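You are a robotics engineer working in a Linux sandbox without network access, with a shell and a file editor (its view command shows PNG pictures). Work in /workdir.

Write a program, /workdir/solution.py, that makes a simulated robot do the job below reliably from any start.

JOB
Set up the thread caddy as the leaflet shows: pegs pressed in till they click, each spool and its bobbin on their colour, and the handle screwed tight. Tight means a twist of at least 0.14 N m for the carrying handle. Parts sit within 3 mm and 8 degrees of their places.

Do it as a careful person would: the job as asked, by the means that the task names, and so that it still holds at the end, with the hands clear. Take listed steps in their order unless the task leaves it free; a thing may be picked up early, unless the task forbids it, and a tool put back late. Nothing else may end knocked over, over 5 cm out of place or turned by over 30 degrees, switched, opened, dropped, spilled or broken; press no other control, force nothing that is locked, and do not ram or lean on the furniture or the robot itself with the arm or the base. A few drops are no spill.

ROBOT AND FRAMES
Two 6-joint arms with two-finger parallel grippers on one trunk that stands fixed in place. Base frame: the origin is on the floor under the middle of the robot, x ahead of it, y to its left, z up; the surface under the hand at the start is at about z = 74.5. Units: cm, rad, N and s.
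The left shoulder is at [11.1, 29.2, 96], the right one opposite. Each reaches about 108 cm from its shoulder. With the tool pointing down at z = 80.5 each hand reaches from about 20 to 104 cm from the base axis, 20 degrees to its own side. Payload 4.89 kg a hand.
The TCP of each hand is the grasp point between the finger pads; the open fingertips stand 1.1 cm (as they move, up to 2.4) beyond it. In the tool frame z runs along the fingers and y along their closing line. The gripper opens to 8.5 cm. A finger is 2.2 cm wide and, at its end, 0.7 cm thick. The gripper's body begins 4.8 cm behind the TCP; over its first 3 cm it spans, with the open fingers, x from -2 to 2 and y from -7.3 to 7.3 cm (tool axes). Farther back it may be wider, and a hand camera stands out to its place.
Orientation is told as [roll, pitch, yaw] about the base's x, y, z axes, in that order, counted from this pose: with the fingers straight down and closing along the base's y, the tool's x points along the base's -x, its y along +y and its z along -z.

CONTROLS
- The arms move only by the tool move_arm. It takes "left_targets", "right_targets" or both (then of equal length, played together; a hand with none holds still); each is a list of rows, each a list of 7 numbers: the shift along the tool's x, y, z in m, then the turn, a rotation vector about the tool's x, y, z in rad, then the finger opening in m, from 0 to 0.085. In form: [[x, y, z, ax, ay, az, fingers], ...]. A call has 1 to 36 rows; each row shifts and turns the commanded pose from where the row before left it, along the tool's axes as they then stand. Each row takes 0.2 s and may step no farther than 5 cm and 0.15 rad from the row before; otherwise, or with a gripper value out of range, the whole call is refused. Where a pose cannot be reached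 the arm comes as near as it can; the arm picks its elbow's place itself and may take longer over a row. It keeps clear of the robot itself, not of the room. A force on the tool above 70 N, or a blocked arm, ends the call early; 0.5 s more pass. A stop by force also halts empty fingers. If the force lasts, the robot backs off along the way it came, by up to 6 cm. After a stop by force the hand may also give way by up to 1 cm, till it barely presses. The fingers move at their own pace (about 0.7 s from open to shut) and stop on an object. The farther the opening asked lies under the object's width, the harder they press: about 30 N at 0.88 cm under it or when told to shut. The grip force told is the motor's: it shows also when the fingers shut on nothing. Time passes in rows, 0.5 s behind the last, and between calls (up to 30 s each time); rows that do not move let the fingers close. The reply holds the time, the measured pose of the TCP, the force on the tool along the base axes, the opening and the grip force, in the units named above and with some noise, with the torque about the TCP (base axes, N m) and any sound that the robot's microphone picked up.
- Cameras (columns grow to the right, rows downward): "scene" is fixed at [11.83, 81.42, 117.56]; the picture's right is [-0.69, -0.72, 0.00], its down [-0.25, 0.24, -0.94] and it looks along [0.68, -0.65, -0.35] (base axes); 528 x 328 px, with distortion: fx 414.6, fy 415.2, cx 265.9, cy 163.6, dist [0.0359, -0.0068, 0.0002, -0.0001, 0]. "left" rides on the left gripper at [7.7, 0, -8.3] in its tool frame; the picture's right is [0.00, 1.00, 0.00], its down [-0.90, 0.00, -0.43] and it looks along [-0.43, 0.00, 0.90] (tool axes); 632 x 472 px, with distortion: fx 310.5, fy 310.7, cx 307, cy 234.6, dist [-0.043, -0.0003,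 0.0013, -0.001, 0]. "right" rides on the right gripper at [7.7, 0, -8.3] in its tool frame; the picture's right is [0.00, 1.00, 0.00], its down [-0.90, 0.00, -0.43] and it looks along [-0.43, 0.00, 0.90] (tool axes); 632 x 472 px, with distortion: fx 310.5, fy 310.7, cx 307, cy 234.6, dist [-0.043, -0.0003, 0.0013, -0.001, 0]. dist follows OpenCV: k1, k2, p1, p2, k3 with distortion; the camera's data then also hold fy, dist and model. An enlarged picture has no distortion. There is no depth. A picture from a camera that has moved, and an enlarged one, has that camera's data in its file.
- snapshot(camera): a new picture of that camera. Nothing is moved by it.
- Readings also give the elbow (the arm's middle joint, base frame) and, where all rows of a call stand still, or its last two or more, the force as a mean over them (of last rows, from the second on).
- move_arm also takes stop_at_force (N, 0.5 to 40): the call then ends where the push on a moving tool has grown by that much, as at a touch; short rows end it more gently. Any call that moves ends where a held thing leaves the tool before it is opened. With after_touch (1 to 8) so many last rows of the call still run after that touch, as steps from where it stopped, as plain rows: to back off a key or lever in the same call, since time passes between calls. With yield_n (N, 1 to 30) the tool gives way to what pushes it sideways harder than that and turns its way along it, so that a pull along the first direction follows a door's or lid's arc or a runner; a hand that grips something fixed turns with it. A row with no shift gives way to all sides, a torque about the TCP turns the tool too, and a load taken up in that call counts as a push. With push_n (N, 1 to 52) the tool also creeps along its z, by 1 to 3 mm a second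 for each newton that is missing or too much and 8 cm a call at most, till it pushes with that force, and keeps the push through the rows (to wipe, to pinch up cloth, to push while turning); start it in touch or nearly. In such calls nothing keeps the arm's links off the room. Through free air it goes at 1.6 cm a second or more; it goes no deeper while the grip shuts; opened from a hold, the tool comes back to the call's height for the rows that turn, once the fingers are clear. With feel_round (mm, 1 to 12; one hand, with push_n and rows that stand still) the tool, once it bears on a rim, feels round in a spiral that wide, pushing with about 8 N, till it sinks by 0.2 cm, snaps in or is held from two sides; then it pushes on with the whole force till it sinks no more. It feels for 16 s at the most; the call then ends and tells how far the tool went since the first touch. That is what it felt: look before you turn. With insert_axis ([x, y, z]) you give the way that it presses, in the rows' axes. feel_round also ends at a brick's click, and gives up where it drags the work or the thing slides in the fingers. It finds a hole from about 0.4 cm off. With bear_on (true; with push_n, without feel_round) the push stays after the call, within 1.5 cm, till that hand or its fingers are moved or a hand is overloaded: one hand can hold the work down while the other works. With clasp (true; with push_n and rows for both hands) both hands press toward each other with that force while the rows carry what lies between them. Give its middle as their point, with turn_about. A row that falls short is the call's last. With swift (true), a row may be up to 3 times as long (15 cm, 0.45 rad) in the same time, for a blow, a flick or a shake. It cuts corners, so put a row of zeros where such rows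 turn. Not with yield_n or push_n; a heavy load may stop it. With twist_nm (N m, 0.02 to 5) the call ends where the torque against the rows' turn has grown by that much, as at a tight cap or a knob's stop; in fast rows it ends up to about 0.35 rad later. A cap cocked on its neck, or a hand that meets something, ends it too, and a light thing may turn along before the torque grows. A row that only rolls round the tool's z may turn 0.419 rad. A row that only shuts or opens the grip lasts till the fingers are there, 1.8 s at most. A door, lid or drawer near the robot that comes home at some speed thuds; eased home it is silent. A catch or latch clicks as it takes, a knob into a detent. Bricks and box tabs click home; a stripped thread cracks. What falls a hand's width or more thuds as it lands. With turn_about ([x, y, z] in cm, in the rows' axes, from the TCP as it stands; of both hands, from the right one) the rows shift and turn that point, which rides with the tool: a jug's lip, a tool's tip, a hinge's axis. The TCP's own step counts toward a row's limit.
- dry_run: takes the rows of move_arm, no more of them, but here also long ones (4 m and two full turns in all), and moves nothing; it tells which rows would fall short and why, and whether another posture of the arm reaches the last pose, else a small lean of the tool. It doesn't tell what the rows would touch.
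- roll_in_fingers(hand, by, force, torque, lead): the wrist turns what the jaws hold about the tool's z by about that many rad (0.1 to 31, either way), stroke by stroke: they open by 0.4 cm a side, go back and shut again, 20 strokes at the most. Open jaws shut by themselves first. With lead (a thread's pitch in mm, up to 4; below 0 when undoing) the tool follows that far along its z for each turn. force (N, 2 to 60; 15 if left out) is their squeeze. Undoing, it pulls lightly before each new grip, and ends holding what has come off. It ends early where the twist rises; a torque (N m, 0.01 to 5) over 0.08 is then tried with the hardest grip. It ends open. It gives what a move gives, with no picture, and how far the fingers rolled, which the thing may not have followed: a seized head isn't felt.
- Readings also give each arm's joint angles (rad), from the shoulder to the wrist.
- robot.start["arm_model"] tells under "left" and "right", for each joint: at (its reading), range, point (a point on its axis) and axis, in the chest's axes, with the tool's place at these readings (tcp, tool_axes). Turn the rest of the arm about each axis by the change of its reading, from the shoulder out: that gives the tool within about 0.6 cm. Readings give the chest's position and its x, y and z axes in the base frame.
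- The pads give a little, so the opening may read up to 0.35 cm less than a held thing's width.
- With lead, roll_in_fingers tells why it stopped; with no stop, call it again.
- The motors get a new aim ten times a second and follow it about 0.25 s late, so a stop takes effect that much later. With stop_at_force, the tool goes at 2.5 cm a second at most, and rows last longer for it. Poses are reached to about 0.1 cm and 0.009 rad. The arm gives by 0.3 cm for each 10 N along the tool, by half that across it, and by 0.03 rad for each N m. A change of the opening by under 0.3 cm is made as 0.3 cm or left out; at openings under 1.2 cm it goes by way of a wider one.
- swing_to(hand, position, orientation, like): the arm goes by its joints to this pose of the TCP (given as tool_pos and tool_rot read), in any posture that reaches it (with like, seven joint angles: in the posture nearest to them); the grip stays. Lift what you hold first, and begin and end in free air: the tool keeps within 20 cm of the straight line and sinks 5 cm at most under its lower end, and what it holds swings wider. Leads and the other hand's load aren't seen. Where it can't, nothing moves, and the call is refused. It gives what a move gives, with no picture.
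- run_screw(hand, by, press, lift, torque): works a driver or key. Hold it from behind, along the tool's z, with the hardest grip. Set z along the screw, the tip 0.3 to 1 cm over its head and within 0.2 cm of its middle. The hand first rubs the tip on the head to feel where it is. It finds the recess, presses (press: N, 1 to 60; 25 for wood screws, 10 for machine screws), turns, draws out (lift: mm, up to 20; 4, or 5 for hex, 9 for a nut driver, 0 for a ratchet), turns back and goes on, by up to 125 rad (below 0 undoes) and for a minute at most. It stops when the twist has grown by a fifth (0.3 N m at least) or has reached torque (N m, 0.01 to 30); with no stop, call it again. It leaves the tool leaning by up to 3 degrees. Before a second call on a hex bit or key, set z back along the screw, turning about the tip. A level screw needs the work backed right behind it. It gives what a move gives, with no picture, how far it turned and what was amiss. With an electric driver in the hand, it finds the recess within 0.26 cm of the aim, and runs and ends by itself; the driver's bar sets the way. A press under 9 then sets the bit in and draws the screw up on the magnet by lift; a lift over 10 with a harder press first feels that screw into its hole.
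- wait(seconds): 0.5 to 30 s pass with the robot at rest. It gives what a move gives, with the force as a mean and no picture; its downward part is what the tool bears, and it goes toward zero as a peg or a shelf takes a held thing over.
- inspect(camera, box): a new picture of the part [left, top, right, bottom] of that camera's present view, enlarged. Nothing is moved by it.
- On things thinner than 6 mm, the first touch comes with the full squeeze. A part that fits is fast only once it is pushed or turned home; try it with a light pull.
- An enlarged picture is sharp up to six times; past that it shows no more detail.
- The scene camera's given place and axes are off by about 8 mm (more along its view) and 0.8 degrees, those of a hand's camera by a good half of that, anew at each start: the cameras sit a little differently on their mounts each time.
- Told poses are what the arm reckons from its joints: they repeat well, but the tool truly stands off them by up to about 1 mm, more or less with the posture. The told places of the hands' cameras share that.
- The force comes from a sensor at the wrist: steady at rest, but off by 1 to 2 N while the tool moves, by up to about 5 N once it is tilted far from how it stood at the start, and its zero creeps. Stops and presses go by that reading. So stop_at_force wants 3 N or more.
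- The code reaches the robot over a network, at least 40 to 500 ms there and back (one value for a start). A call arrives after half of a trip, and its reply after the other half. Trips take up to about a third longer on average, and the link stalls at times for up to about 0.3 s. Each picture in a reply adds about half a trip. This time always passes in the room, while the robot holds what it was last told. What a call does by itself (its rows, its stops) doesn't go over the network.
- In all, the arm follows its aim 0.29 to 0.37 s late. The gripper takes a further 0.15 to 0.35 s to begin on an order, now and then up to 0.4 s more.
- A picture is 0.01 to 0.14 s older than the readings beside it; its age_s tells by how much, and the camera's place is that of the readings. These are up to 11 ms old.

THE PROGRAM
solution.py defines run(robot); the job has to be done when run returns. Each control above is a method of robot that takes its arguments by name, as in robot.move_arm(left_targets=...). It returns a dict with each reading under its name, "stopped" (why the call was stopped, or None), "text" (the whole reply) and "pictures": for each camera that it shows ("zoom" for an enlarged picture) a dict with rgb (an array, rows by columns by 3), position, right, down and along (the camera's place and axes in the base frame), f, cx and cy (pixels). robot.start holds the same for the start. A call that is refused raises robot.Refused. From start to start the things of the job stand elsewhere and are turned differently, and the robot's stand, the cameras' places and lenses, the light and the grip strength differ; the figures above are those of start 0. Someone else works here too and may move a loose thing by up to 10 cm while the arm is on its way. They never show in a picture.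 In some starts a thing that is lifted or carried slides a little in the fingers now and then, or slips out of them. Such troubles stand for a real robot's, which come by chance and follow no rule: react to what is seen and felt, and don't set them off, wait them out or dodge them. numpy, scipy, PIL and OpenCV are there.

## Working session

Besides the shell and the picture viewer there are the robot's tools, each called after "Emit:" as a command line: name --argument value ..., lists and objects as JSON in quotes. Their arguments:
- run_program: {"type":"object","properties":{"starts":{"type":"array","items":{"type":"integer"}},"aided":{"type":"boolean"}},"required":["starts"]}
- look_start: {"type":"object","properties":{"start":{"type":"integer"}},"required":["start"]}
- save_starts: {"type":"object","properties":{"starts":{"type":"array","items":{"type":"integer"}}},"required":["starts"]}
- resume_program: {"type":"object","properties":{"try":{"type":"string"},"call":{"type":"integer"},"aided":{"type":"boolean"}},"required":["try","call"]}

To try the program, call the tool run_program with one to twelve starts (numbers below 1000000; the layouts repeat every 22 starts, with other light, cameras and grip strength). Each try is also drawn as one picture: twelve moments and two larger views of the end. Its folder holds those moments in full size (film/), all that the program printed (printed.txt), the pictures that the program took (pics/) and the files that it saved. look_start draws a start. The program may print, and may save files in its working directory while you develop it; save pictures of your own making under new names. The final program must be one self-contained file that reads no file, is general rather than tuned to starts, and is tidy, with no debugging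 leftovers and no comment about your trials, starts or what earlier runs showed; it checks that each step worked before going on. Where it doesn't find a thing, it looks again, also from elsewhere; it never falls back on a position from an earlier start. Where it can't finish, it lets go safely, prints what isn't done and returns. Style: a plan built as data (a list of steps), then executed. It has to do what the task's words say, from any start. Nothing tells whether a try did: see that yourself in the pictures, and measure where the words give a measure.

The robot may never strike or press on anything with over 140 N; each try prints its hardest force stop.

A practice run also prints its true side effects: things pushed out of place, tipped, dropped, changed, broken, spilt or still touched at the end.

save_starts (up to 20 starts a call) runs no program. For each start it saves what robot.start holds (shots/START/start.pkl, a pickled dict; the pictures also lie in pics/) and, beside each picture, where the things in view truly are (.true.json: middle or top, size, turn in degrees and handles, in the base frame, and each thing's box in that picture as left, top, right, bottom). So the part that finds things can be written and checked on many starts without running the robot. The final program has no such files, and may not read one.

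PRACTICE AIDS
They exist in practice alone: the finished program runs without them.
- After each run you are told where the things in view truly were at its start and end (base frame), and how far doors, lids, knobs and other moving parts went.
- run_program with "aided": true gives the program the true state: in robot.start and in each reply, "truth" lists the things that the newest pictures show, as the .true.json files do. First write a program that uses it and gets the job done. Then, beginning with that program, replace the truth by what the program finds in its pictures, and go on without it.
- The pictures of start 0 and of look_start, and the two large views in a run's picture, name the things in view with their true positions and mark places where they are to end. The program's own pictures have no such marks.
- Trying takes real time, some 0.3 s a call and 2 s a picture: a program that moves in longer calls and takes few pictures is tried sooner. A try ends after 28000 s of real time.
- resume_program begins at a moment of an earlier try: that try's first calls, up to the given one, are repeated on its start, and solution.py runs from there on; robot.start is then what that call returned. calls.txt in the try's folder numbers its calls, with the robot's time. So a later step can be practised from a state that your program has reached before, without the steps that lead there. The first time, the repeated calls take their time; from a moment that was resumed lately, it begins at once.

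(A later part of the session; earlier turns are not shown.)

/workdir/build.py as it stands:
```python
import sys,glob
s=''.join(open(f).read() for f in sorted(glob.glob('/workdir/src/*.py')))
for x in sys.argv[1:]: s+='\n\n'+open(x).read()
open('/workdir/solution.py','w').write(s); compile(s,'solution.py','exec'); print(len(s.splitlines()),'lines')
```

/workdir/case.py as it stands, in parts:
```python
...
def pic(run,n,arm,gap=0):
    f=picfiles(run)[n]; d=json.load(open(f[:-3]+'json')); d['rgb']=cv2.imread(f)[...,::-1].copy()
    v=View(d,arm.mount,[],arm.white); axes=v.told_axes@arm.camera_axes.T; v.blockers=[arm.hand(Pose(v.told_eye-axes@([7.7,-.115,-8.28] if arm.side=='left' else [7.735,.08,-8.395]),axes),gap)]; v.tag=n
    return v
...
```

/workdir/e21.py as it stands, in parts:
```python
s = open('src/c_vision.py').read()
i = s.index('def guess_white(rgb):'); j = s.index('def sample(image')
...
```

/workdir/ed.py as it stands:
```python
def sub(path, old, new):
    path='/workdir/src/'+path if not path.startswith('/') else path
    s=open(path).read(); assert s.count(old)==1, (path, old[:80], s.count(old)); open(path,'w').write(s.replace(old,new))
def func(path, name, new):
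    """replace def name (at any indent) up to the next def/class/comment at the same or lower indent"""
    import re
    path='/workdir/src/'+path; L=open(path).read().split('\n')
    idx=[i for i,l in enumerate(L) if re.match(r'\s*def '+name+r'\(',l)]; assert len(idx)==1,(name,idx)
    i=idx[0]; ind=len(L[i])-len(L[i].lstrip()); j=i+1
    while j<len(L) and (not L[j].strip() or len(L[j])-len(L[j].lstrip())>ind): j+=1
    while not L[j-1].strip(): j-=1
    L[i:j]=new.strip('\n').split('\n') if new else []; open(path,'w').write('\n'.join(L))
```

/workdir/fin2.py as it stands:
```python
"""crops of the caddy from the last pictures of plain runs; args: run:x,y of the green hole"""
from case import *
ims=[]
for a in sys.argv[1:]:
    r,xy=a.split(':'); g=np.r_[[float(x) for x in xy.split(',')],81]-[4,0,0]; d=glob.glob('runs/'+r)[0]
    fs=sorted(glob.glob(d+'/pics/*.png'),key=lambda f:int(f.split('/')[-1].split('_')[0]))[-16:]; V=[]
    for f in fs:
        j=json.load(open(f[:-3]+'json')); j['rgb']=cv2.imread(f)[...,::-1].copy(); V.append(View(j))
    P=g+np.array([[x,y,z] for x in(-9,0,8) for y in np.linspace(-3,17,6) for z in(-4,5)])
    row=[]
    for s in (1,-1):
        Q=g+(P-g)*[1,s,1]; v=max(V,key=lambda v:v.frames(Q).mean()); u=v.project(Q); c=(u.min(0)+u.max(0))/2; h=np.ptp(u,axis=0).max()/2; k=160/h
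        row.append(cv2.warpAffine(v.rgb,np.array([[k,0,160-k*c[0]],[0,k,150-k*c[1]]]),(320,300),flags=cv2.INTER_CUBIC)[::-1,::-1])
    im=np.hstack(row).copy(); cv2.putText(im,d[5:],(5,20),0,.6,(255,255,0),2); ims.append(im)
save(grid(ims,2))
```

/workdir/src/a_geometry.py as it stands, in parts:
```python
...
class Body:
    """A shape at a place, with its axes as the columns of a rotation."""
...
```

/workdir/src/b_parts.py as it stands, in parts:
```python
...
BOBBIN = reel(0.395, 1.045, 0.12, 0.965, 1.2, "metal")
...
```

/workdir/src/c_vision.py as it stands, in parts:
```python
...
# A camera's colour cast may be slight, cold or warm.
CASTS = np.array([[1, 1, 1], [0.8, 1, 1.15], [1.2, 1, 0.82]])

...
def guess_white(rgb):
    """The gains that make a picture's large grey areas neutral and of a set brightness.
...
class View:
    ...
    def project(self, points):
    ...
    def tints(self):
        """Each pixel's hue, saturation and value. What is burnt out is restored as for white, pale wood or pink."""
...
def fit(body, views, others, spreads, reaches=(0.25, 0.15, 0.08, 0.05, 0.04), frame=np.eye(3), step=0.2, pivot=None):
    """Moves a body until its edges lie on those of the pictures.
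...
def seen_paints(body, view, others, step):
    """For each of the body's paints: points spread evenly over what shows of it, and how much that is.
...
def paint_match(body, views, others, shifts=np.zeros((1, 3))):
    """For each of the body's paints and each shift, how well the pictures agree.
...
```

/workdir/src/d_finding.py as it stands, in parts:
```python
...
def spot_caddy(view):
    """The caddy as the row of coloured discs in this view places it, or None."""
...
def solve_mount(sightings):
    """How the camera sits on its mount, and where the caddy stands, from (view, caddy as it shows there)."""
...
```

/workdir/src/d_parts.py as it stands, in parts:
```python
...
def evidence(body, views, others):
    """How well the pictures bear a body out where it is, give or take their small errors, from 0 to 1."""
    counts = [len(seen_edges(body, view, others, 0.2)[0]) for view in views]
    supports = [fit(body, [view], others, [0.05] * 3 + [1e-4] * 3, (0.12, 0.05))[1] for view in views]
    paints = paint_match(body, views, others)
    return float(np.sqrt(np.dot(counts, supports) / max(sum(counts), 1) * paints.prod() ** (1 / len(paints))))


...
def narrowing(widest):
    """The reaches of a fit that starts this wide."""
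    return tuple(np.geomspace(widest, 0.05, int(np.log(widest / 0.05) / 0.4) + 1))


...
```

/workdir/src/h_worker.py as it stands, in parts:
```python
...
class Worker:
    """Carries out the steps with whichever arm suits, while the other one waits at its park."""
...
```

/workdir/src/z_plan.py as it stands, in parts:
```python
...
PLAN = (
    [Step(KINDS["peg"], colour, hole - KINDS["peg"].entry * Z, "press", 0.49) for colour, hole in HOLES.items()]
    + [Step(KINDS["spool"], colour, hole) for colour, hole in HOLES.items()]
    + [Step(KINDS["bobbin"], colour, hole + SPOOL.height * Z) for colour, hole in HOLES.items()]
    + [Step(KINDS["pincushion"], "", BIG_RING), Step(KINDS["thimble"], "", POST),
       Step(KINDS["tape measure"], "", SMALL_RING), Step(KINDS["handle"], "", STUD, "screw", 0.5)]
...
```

View /workdir/v/s.png

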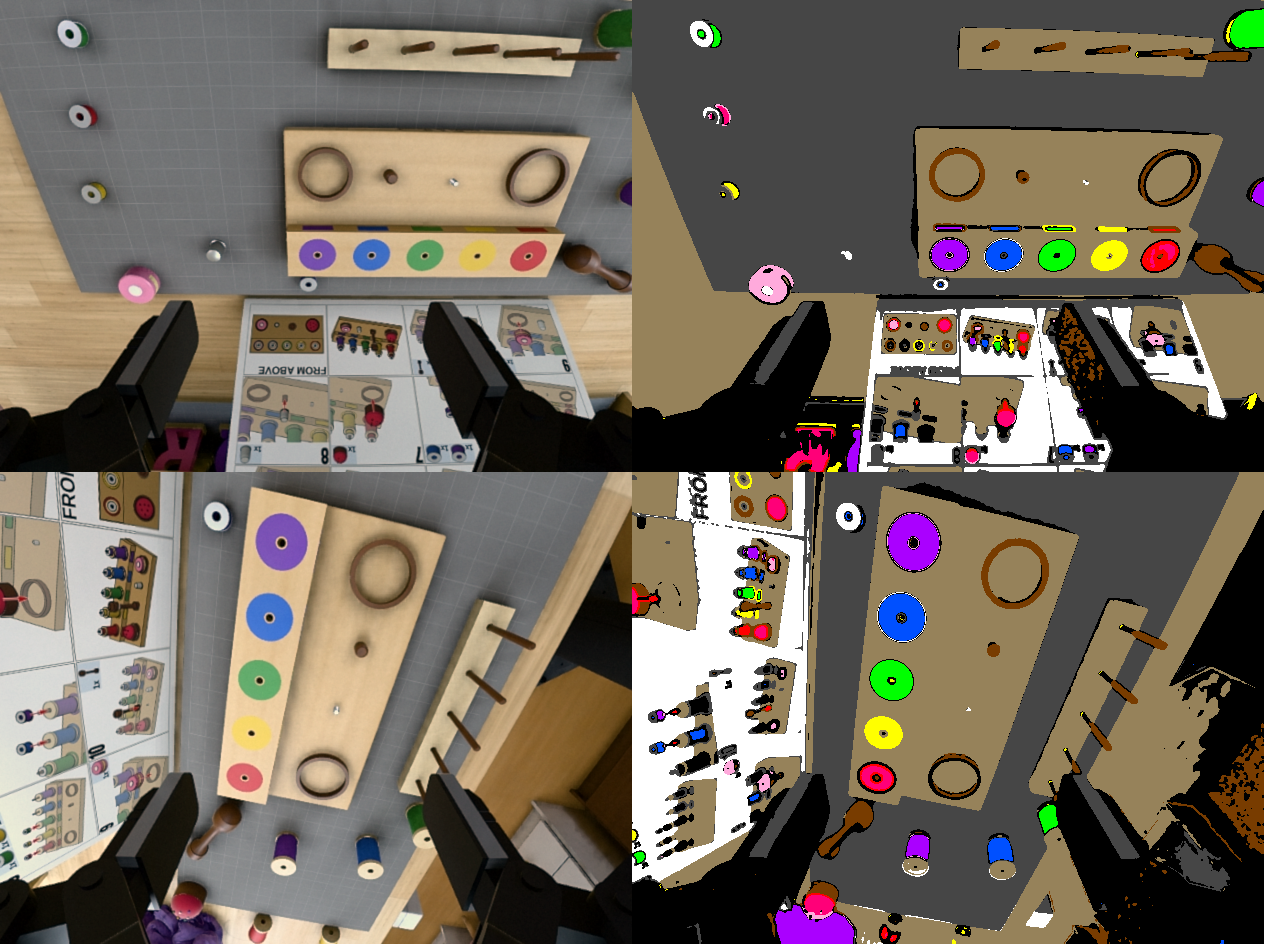

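```bash
cd /workdir && export OMP_NUM_THREADS=1 OPENBLAS_NUM_THREADS=1 && python - <<'EOF'
from ed import sub
sub('c_vision.py','[[1, 1, 1], [0.8, 1, 1.15], [1.2, 1, 0.82]]','[[1, 1, 1], [0.74, 1, 1.2], [1.2, 1, 0.82]]')
EOF
python build.py && (timeout 200 python t45.py > o1.txt &) ; cat > t46.py <<'EOF'
from case import *
R='044_start126'; arm=Worker(FakeRobot,PLAN).arms[1]
V=[pic(R,n,arm,8.5) for n in (5,7,9,11)]; arm.white=np.median([guess_white(v.rgb) for v in V],0)
for v in V: v.white=arm.white
arm.mount,c,e=solve_mount([(v,spot_caddy(v)) for v in V])
V=[pic(R,n,arm,8.5) for n in (11,20,29)]
for col,p in dict(red=(61.2,-23.3),yellow=(69.2,-24.5),green=(54.2,-22.3)).items():
    b,s=fit(Body(BOBBIN,np.r_[p,75.2],np.eye(3),col),V,[],(.2,.2,.01,1e-3,1e-3,1e-3),narrowing(.3))
    print(col,paint_match(b,V,[]).T,f'{evidence(b,V,[]):.2f}')
    if col=='red':
        for v in V:
            P=[x for n,x,a in seen_paints(b,v,[],.1) if n=='red'][0]; h,sa,va=v.tints(); u=np.rint(v.project(P)).astype(int); H=(h[u[:,1],u[:,0]]+180)%360-180; print('  hue',np.percentile(H,[10,50,90]),np.median(sa[u[:,1],u[:,0]]),np.median(va[u[:,1],u[:,0]]))
for f in sorted(glob.glob(f'runs/{R}/pics/000_*.png')): print(f,guess_white(cv2.imread(f)[...,::-1]))
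EOF
python t46.py; sleep 20; cat o1.txt; grep -n "^SEEN\|^SURE\|^GONE\|SEEN.*=" src/*.py | head -3
```

```text
2238 lines
red [[0.54 0.84]] 0.76
  hue [-7.66 -3.46 -2.54] 0.7302407 108.20412
  hue [-10.99  -4.4   -3.75] 0.6518657 99.47909
  hue [-9.74 -5.21 -4.36] 0.57672644 98.35833
yellow [[0.76 0.78]] 0.82
green [[0.7  0.89]] 0.79
runs/044_start126/pics/000_left.png [1.05 1.   0.96]
runs/044_start126/pics/000_right.png [0.78 1.03 1.18]
runs/044_start126/pics/000_scene.png [1.07 0.99 0.93]
src/d_parts.py:10:SURE, SEEN, GONE = 0.66, 0.5, 0.32
```

```bash
cd /workdir && sleep 5; cat o1.txt; awk 'length>125' solution.py | wc -l; python -c "import solution; print(len(solution.PLAN))"; diff solution.py solution_044.txt; rm -rf src_bak8; cp -r src src_bak8; for r in runs/036_start104 runs/036_start106 runs/036_start107 runs/040_start110; do tail -n1 $r/calls.txt; done
```

```text
044_start126 [14, 16, 18, 20] [1.1  1.28 1.15] [0.77 1.03 1.18]
044_start126 [23, 25, 27, 29] [1.1  1.28 1.15] [0.78 1.04 1.18]
same 62 of 64 [0.75 1.   0.86] [1.15 1.   1.14]
(0.72, 1, 1.2) 0.010 0.028 0
(0.8, 1, 1.12) 0.007 0.021 0
(0.87, 1, 1.1) 0.010 0.034 2
(1.2, 1, 0.82) 0.012 0.054 3
(1.32, 1, 0.75) 0.008 0.020 0
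(0.9, 1, 0.88) 0.008 0.021 0
(1.15, 1, 1.12) 0.009 0.027 0
old [1.1  1.27 1.14] 2 False
old [1.1  1.28 1.15] 2 False
guess_white [0.79 1.06 1.21] 4 0.016923682543519232
guess_white [0.77 1.03 1.18] 4 0.015726400817597172
0
19
365,366d364
< # A camera's colour cast may be slight, cold or warm.
< CASTS = np.array([[1, 1, 1], [0.74, 1, 1.2], [1.2, 1, 0.82]])
378,381c376
<     """The gains that make a picture's large grey areas neutral and of a set brightness.
< 
<     Under a strong cast wood passes for grey, so each cast is tried, and judged by how much then shows as grey or wood.
<     """
---
>     """The gains that make a picture's large grey areas neutral and of a set brightness."""
383,393c378,380
<     best = 0, np.ones(3)
<     for cast in CASTS:
<         top = (pixels / cast).max(1)
<         grey = pixels[(top > 60) & (top < 185) & (np.ptp(pixels / cast, axis=1) < 0.27 * top)]
<         if len(grey) > 200:
<             white = np.median(grey, 0) / GREY
<             hue, saturation, _ = cv2.cvtColor((pixels / white).astype(np.float32)[None], cv2.COLOR_RGB2HSV)[0].T
<             explained = np.sum((saturation < 0.06) | (hue > 28) & (hue < 52) & (saturation > 0.2))
<             if explained > 1.15 * best[0]:
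<                 best = explained, white
<     return best[1]
---
>     top = pixels.max(1)
>     grey = pixels[(top > 60) & (top < 185) & (np.ptp(pixels, axis=1) < 0.27 * top)]
>     return np.median(grey, 0) / GREY if len(grey) > 200 else np.ones(3)
719 1635.5 s move_arm
527 1141.2 s move_arm
552 1236.6 s move_arm
551 1289.9 s move_arm
```

```bash
cd /workdir && diff -r src src_bak8 && grep -c CASTS solution.py && grep -cE "pickle|truth|imwrite" solution.py; ls runs | tail -3
```

```text
2
0
044_start124
044_start125
044_start126
```

Emit:
run_program --starts '[126,128,129]'

```text
start 126: the program ran to its end; ended at 1179 s after 560 calls; force stops 0; side effects: none; picture: runs/045_start126/film.png
truly, at the start (base frame, cm): red spool middle [67.0, 57.6, 76.0], turned -4.0 degrees; red bobbin middle [61.2, -23.3, 75.8], turned 45.0 degrees; yellow spool middle [54.9, 57.0, 76.0], turned 8.0 degrees; yellow bobbin middle [69.2, -24.5, 75.8], turned -138.0 degrees; green spool middle [51.8, 25.7, 77.4], turned -114.0 degrees; green bobbin middle [54.2, -22.3, 75.8], turned -108.0 degrees; blue spool middle [56.2, 33.0, 77.4], turned 130.0 degrees; blue bobbin middle [49.8, -16.3, 75.5], turned 20.0 degrees; purple spool middle [66.9, 35.5, 77.4], turned -178.0 degrees; purple bobbin middle [80.4, -0.7, 75.8], turned 102.0 degrees; pincushion middle [79.3, 51.9, 77.2], turned 44.0 degrees; thimble middle [76.0, -11.8, 76.4], turned -143.0 degrees; tape measure middle [81.3, -22.0, 76.3], turned 152.0 degrees; spool peg middle [54.6, 20.1, 79.4], turned -89.0 degrees; spool peg middle [54.7, 15.6, 79.4], turned -89.0 degrees; spool peg middle [54.8, 11.1, 79.4], turned -89.0 degrees
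truly, at the end (base frame, cm): red spool middle [73.8, 23.2, 81.2], turned 173.0 degrees; red bobbin middle [73.7, 23.2, 84.0], turned 90.0 degrees; yellow spool middle [73.9, 17.5, 81.2], turned -97.0 degrees; yellow bobbin middle [73.8, 17.4, 84.0], turned -93.0 degrees; green spool middle [74.1, 11.6, 81.2], turned -156.0 degrees; green bobbin middle [73.9, 11.6, 84.0], turned -83.0 degrees; blue spool middle [74.2, 5.8, 81.2], turned 85.0 degrees; blue bobbin middle [74.2, 5.8, 84.0], turned 54.0 degrees; purple spool middle [74.3, 0.0, 81.2], turned 137.0 degrees; purple bobbin middle [74.2, 0.0, 84.0], turned 118.0 degrees; pincushion middle [65.4, 21.9, 79.2], turned 30.0 degrees; thimble middle [65.8, 6.9, 78.4], turned -113.0 degrees; tape measure middle [65.9, 0.4, 78.3], turned -178.0 degrees; spool peg middle [73.7, 23.2, 81.5], turned 1.0 degrees; spool peg middle [73.9, 17.4, 81.5], turned -44.0 degrees; spool peg middle [74.0, 11.6, 81.5], turned -43.0 degrees
The handle is tight: it bore 0.23 N m.
The caddy is set up.

start 128: the program ran to its end; ended at 1440 s after 620 calls; force stops 0; side effects: none; picture: runs/045_start128/film.png
truly, at the start (base frame, cm): red spool middle [62.4, 29.7, 77.4], turned -164.0 degrees; red bobbin middle [58.6, -34.8, 75.8], turned 53.0 degrees; yellow spool middle [62.6, 39.3, 76.7], turned -121.0 degrees; yellow bobbin middle [47.7, -20.1, 75.8], turned -115.0 degrees; green spool middle [49.6, 24.1, 77.4], turned -29.0 degrees; green bobbin middle [42.6, -44.9, 75.8], turned 99.0 degrees; blue spool middle [46.9, 16.8, 77.4], turned 51.0 degrees; blue bobbin middle [60.6, -44.9, 75.8], turned -44.0 degrees; purple spool middle [67.8, 21.7, 77.4], turned -15.0 degrees; purple bobbin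 middle [67.9, -30.3, 75.8], turned -18.0 degrees; pincushion middle [76.0, 19.4, 77.2], turned 178.0 degrees; thimble middle [74.7, -25.6, 76.4], turned 170.0 degrees; tape measure middle [71.7, -43.1, 76.3], turned 127.0 degrees; spool peg middle [49.9, 2.8, 79.4], turned -94.0 degrees; spool peg middle [49.6, -1.7, 79.4], turned -94.0 degrees; spool peg middle [49.3, -6.2, 79.4], turned -94.0 degrees
truly, at the end (base frame, cm): red spool middle [69.4, 4.0, 81.2], turned -116.0 degrees; red bobbin middle [69.3, 4.1, 84.0], turned 93.0 degrees; yellow spool middle [68.9, -1.7, 81.2], turned -161.0 degrees; yellow bobbin middle [68.9, -1.7, 84.0], turned -42.0 degrees; green spool middle [68.5, -7.5, 81.2], turned -72.0 degrees; green bobbin middle [68.4, -7.5, 84.0], turned 140.0 degrees; blue spool middle [68.1, -13.3, 81.2], turned 7.0 degrees; blue bobbin middle [68.0, -13.2, 84.0], turned -12.0 degrees; purple spool middle [67.8, -19.0, 81.2], turned -61.0 degrees; purple bobbin middle [67.6, -19.1, 84.0], turned -13.0 degrees; pincushion middle [60.9, 3.6, 79.2], turned 164.0 degrees; thimble middle [59.8, -11.4, 78.4], turned -176.0 degrees; tape measure middle [59.3, -17.8, 78.3], turned 157.0 degrees; spool peg middle [69.3, 4.1, 81.5], turned -154.0 degrees; spool peg middle [68.9, -1.7, 81.5], turned -140.0 degrees; spool peg middle [68.5, -7.5, 81.5], turned -140.0 degrees
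The red spool: the fingers met something on their way.
The handle: it has slipped out of the fingers.
The handle is tight: it bore 0.25 N m.
The caddy is set up.

start 129: the program ran to its end; ended at 1418 s after 680 calls; force stops 0; side effects: none; picture: runs/045_start129/film.png
truly, at the start (base frame, cm): red spool middle [71.8, 46.7, 77.4], turned 176.0 degrees; red bobbin middle [60.9, -4.2, 75.8], turned -50.0 degrees; yellow spool middle [70.8, 41.5, 77.4], turned 19.0 degrees; yellow bobbin middle [76.3, -29.2, 75.8], turned -18.0 degrees; green spool middle [74.7, 35.1, 77.4], turned 6.0 degrees; green bobbin middle [60.8, -12.5, 75.4], turned 34.0 degrees; blue spool middle [58.1, 36.8, 77.4], turned 95.0 degrees; blue bobbin middle [69.0, -33.5, 75.8], turned 150.0 degrees; purple spool middle [67.7, 54.9, 76.0], turned 23.0 degrees; purple bobbin middle [89.5, -11.3, 75.8], turned 177.0 degrees; pincushion middle [78.0, 51.2, 77.2], turned 162.0 degrees; thimble middle [79.4, -13.3, 76.4], turned -148.0 degrees; tape measure middle [89.3, -28.3, 76.3], turned 148.0 degrees; spool peg middle [62.4, 16.4, 79.4], turned -81.0 degrees; spool peg middle [63.0, 11.9, 79.4], turned -81.0 degrees; spool peg middle [63.7, 7.5, 79.4], turned -81.0 degrees
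truly, at the end (base frame, cm): red spool middle [81.0, 21.9, 81.2], turned -148.0 degrees; red bobbin middle [81.0, 21.9, 84.0], turned -66.0 degrees; yellow spool middle [81.9, 16.2, 81.2], turned -23.0 degrees; green spool middle [82.8, 10.5, 81.2], turned -40.0 degrees; green bobbin middle [82.8, 10.5, 84.0], turned 16.0 degrees; blue spool middle [83.7, 4.8, 81.2], turned 51.0 degrees; blue bobbin middle [83.6, 4.7, 84.0], turned 179.0 degrees; purple spool middle [84.6, -1.1, 81.2], turned -104.0 degrees; purple bobbin middle [84.5, -1.0, 84.0], turned -169.0 degrees; pincushion middle [72.9, 19.5, 79.2], turned 146.0 degrees; thimble middle [75.2, 4.7, 78.4], turned -133.0 degrees; tape measure middle [76.2, -1.7, 78.3], turned 177.0 degrees; spool peg middle [81.0, 21.9, 81.5], turned -6.0 degrees; spool peg middle [81.9, 16.2, 81.5], turned -36.0 degrees; spool peg middle [82.8, 10.4, 81.5], turned -37.0 degrees; spool peg middle [83.7, 4.7, 81.5], turned 141.0 degrees
The peg of the blue hole: it has slipped out of the fingers.
The red spool: it has slipped out of the fingers.
The handle is tight: it bore 0.24 N m.
The caddy is set up.
```

```bash
cd /workdir && cmp solution.py runs/045_start129/solution.py && echo same; OMP_NUM_THREADS=1 python fin2.py '045*126':74,11.6 '045*128':68.5,-7.5 '045*129':82.8,10.4
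```

```text
same
```

View /workdir/v/s.png

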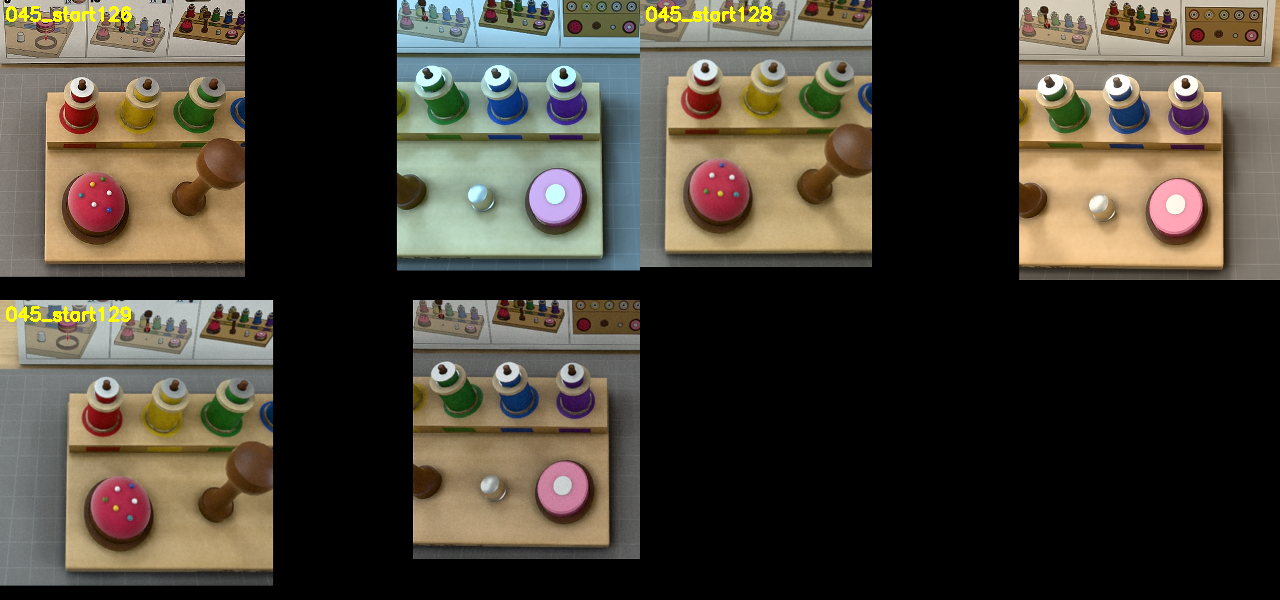

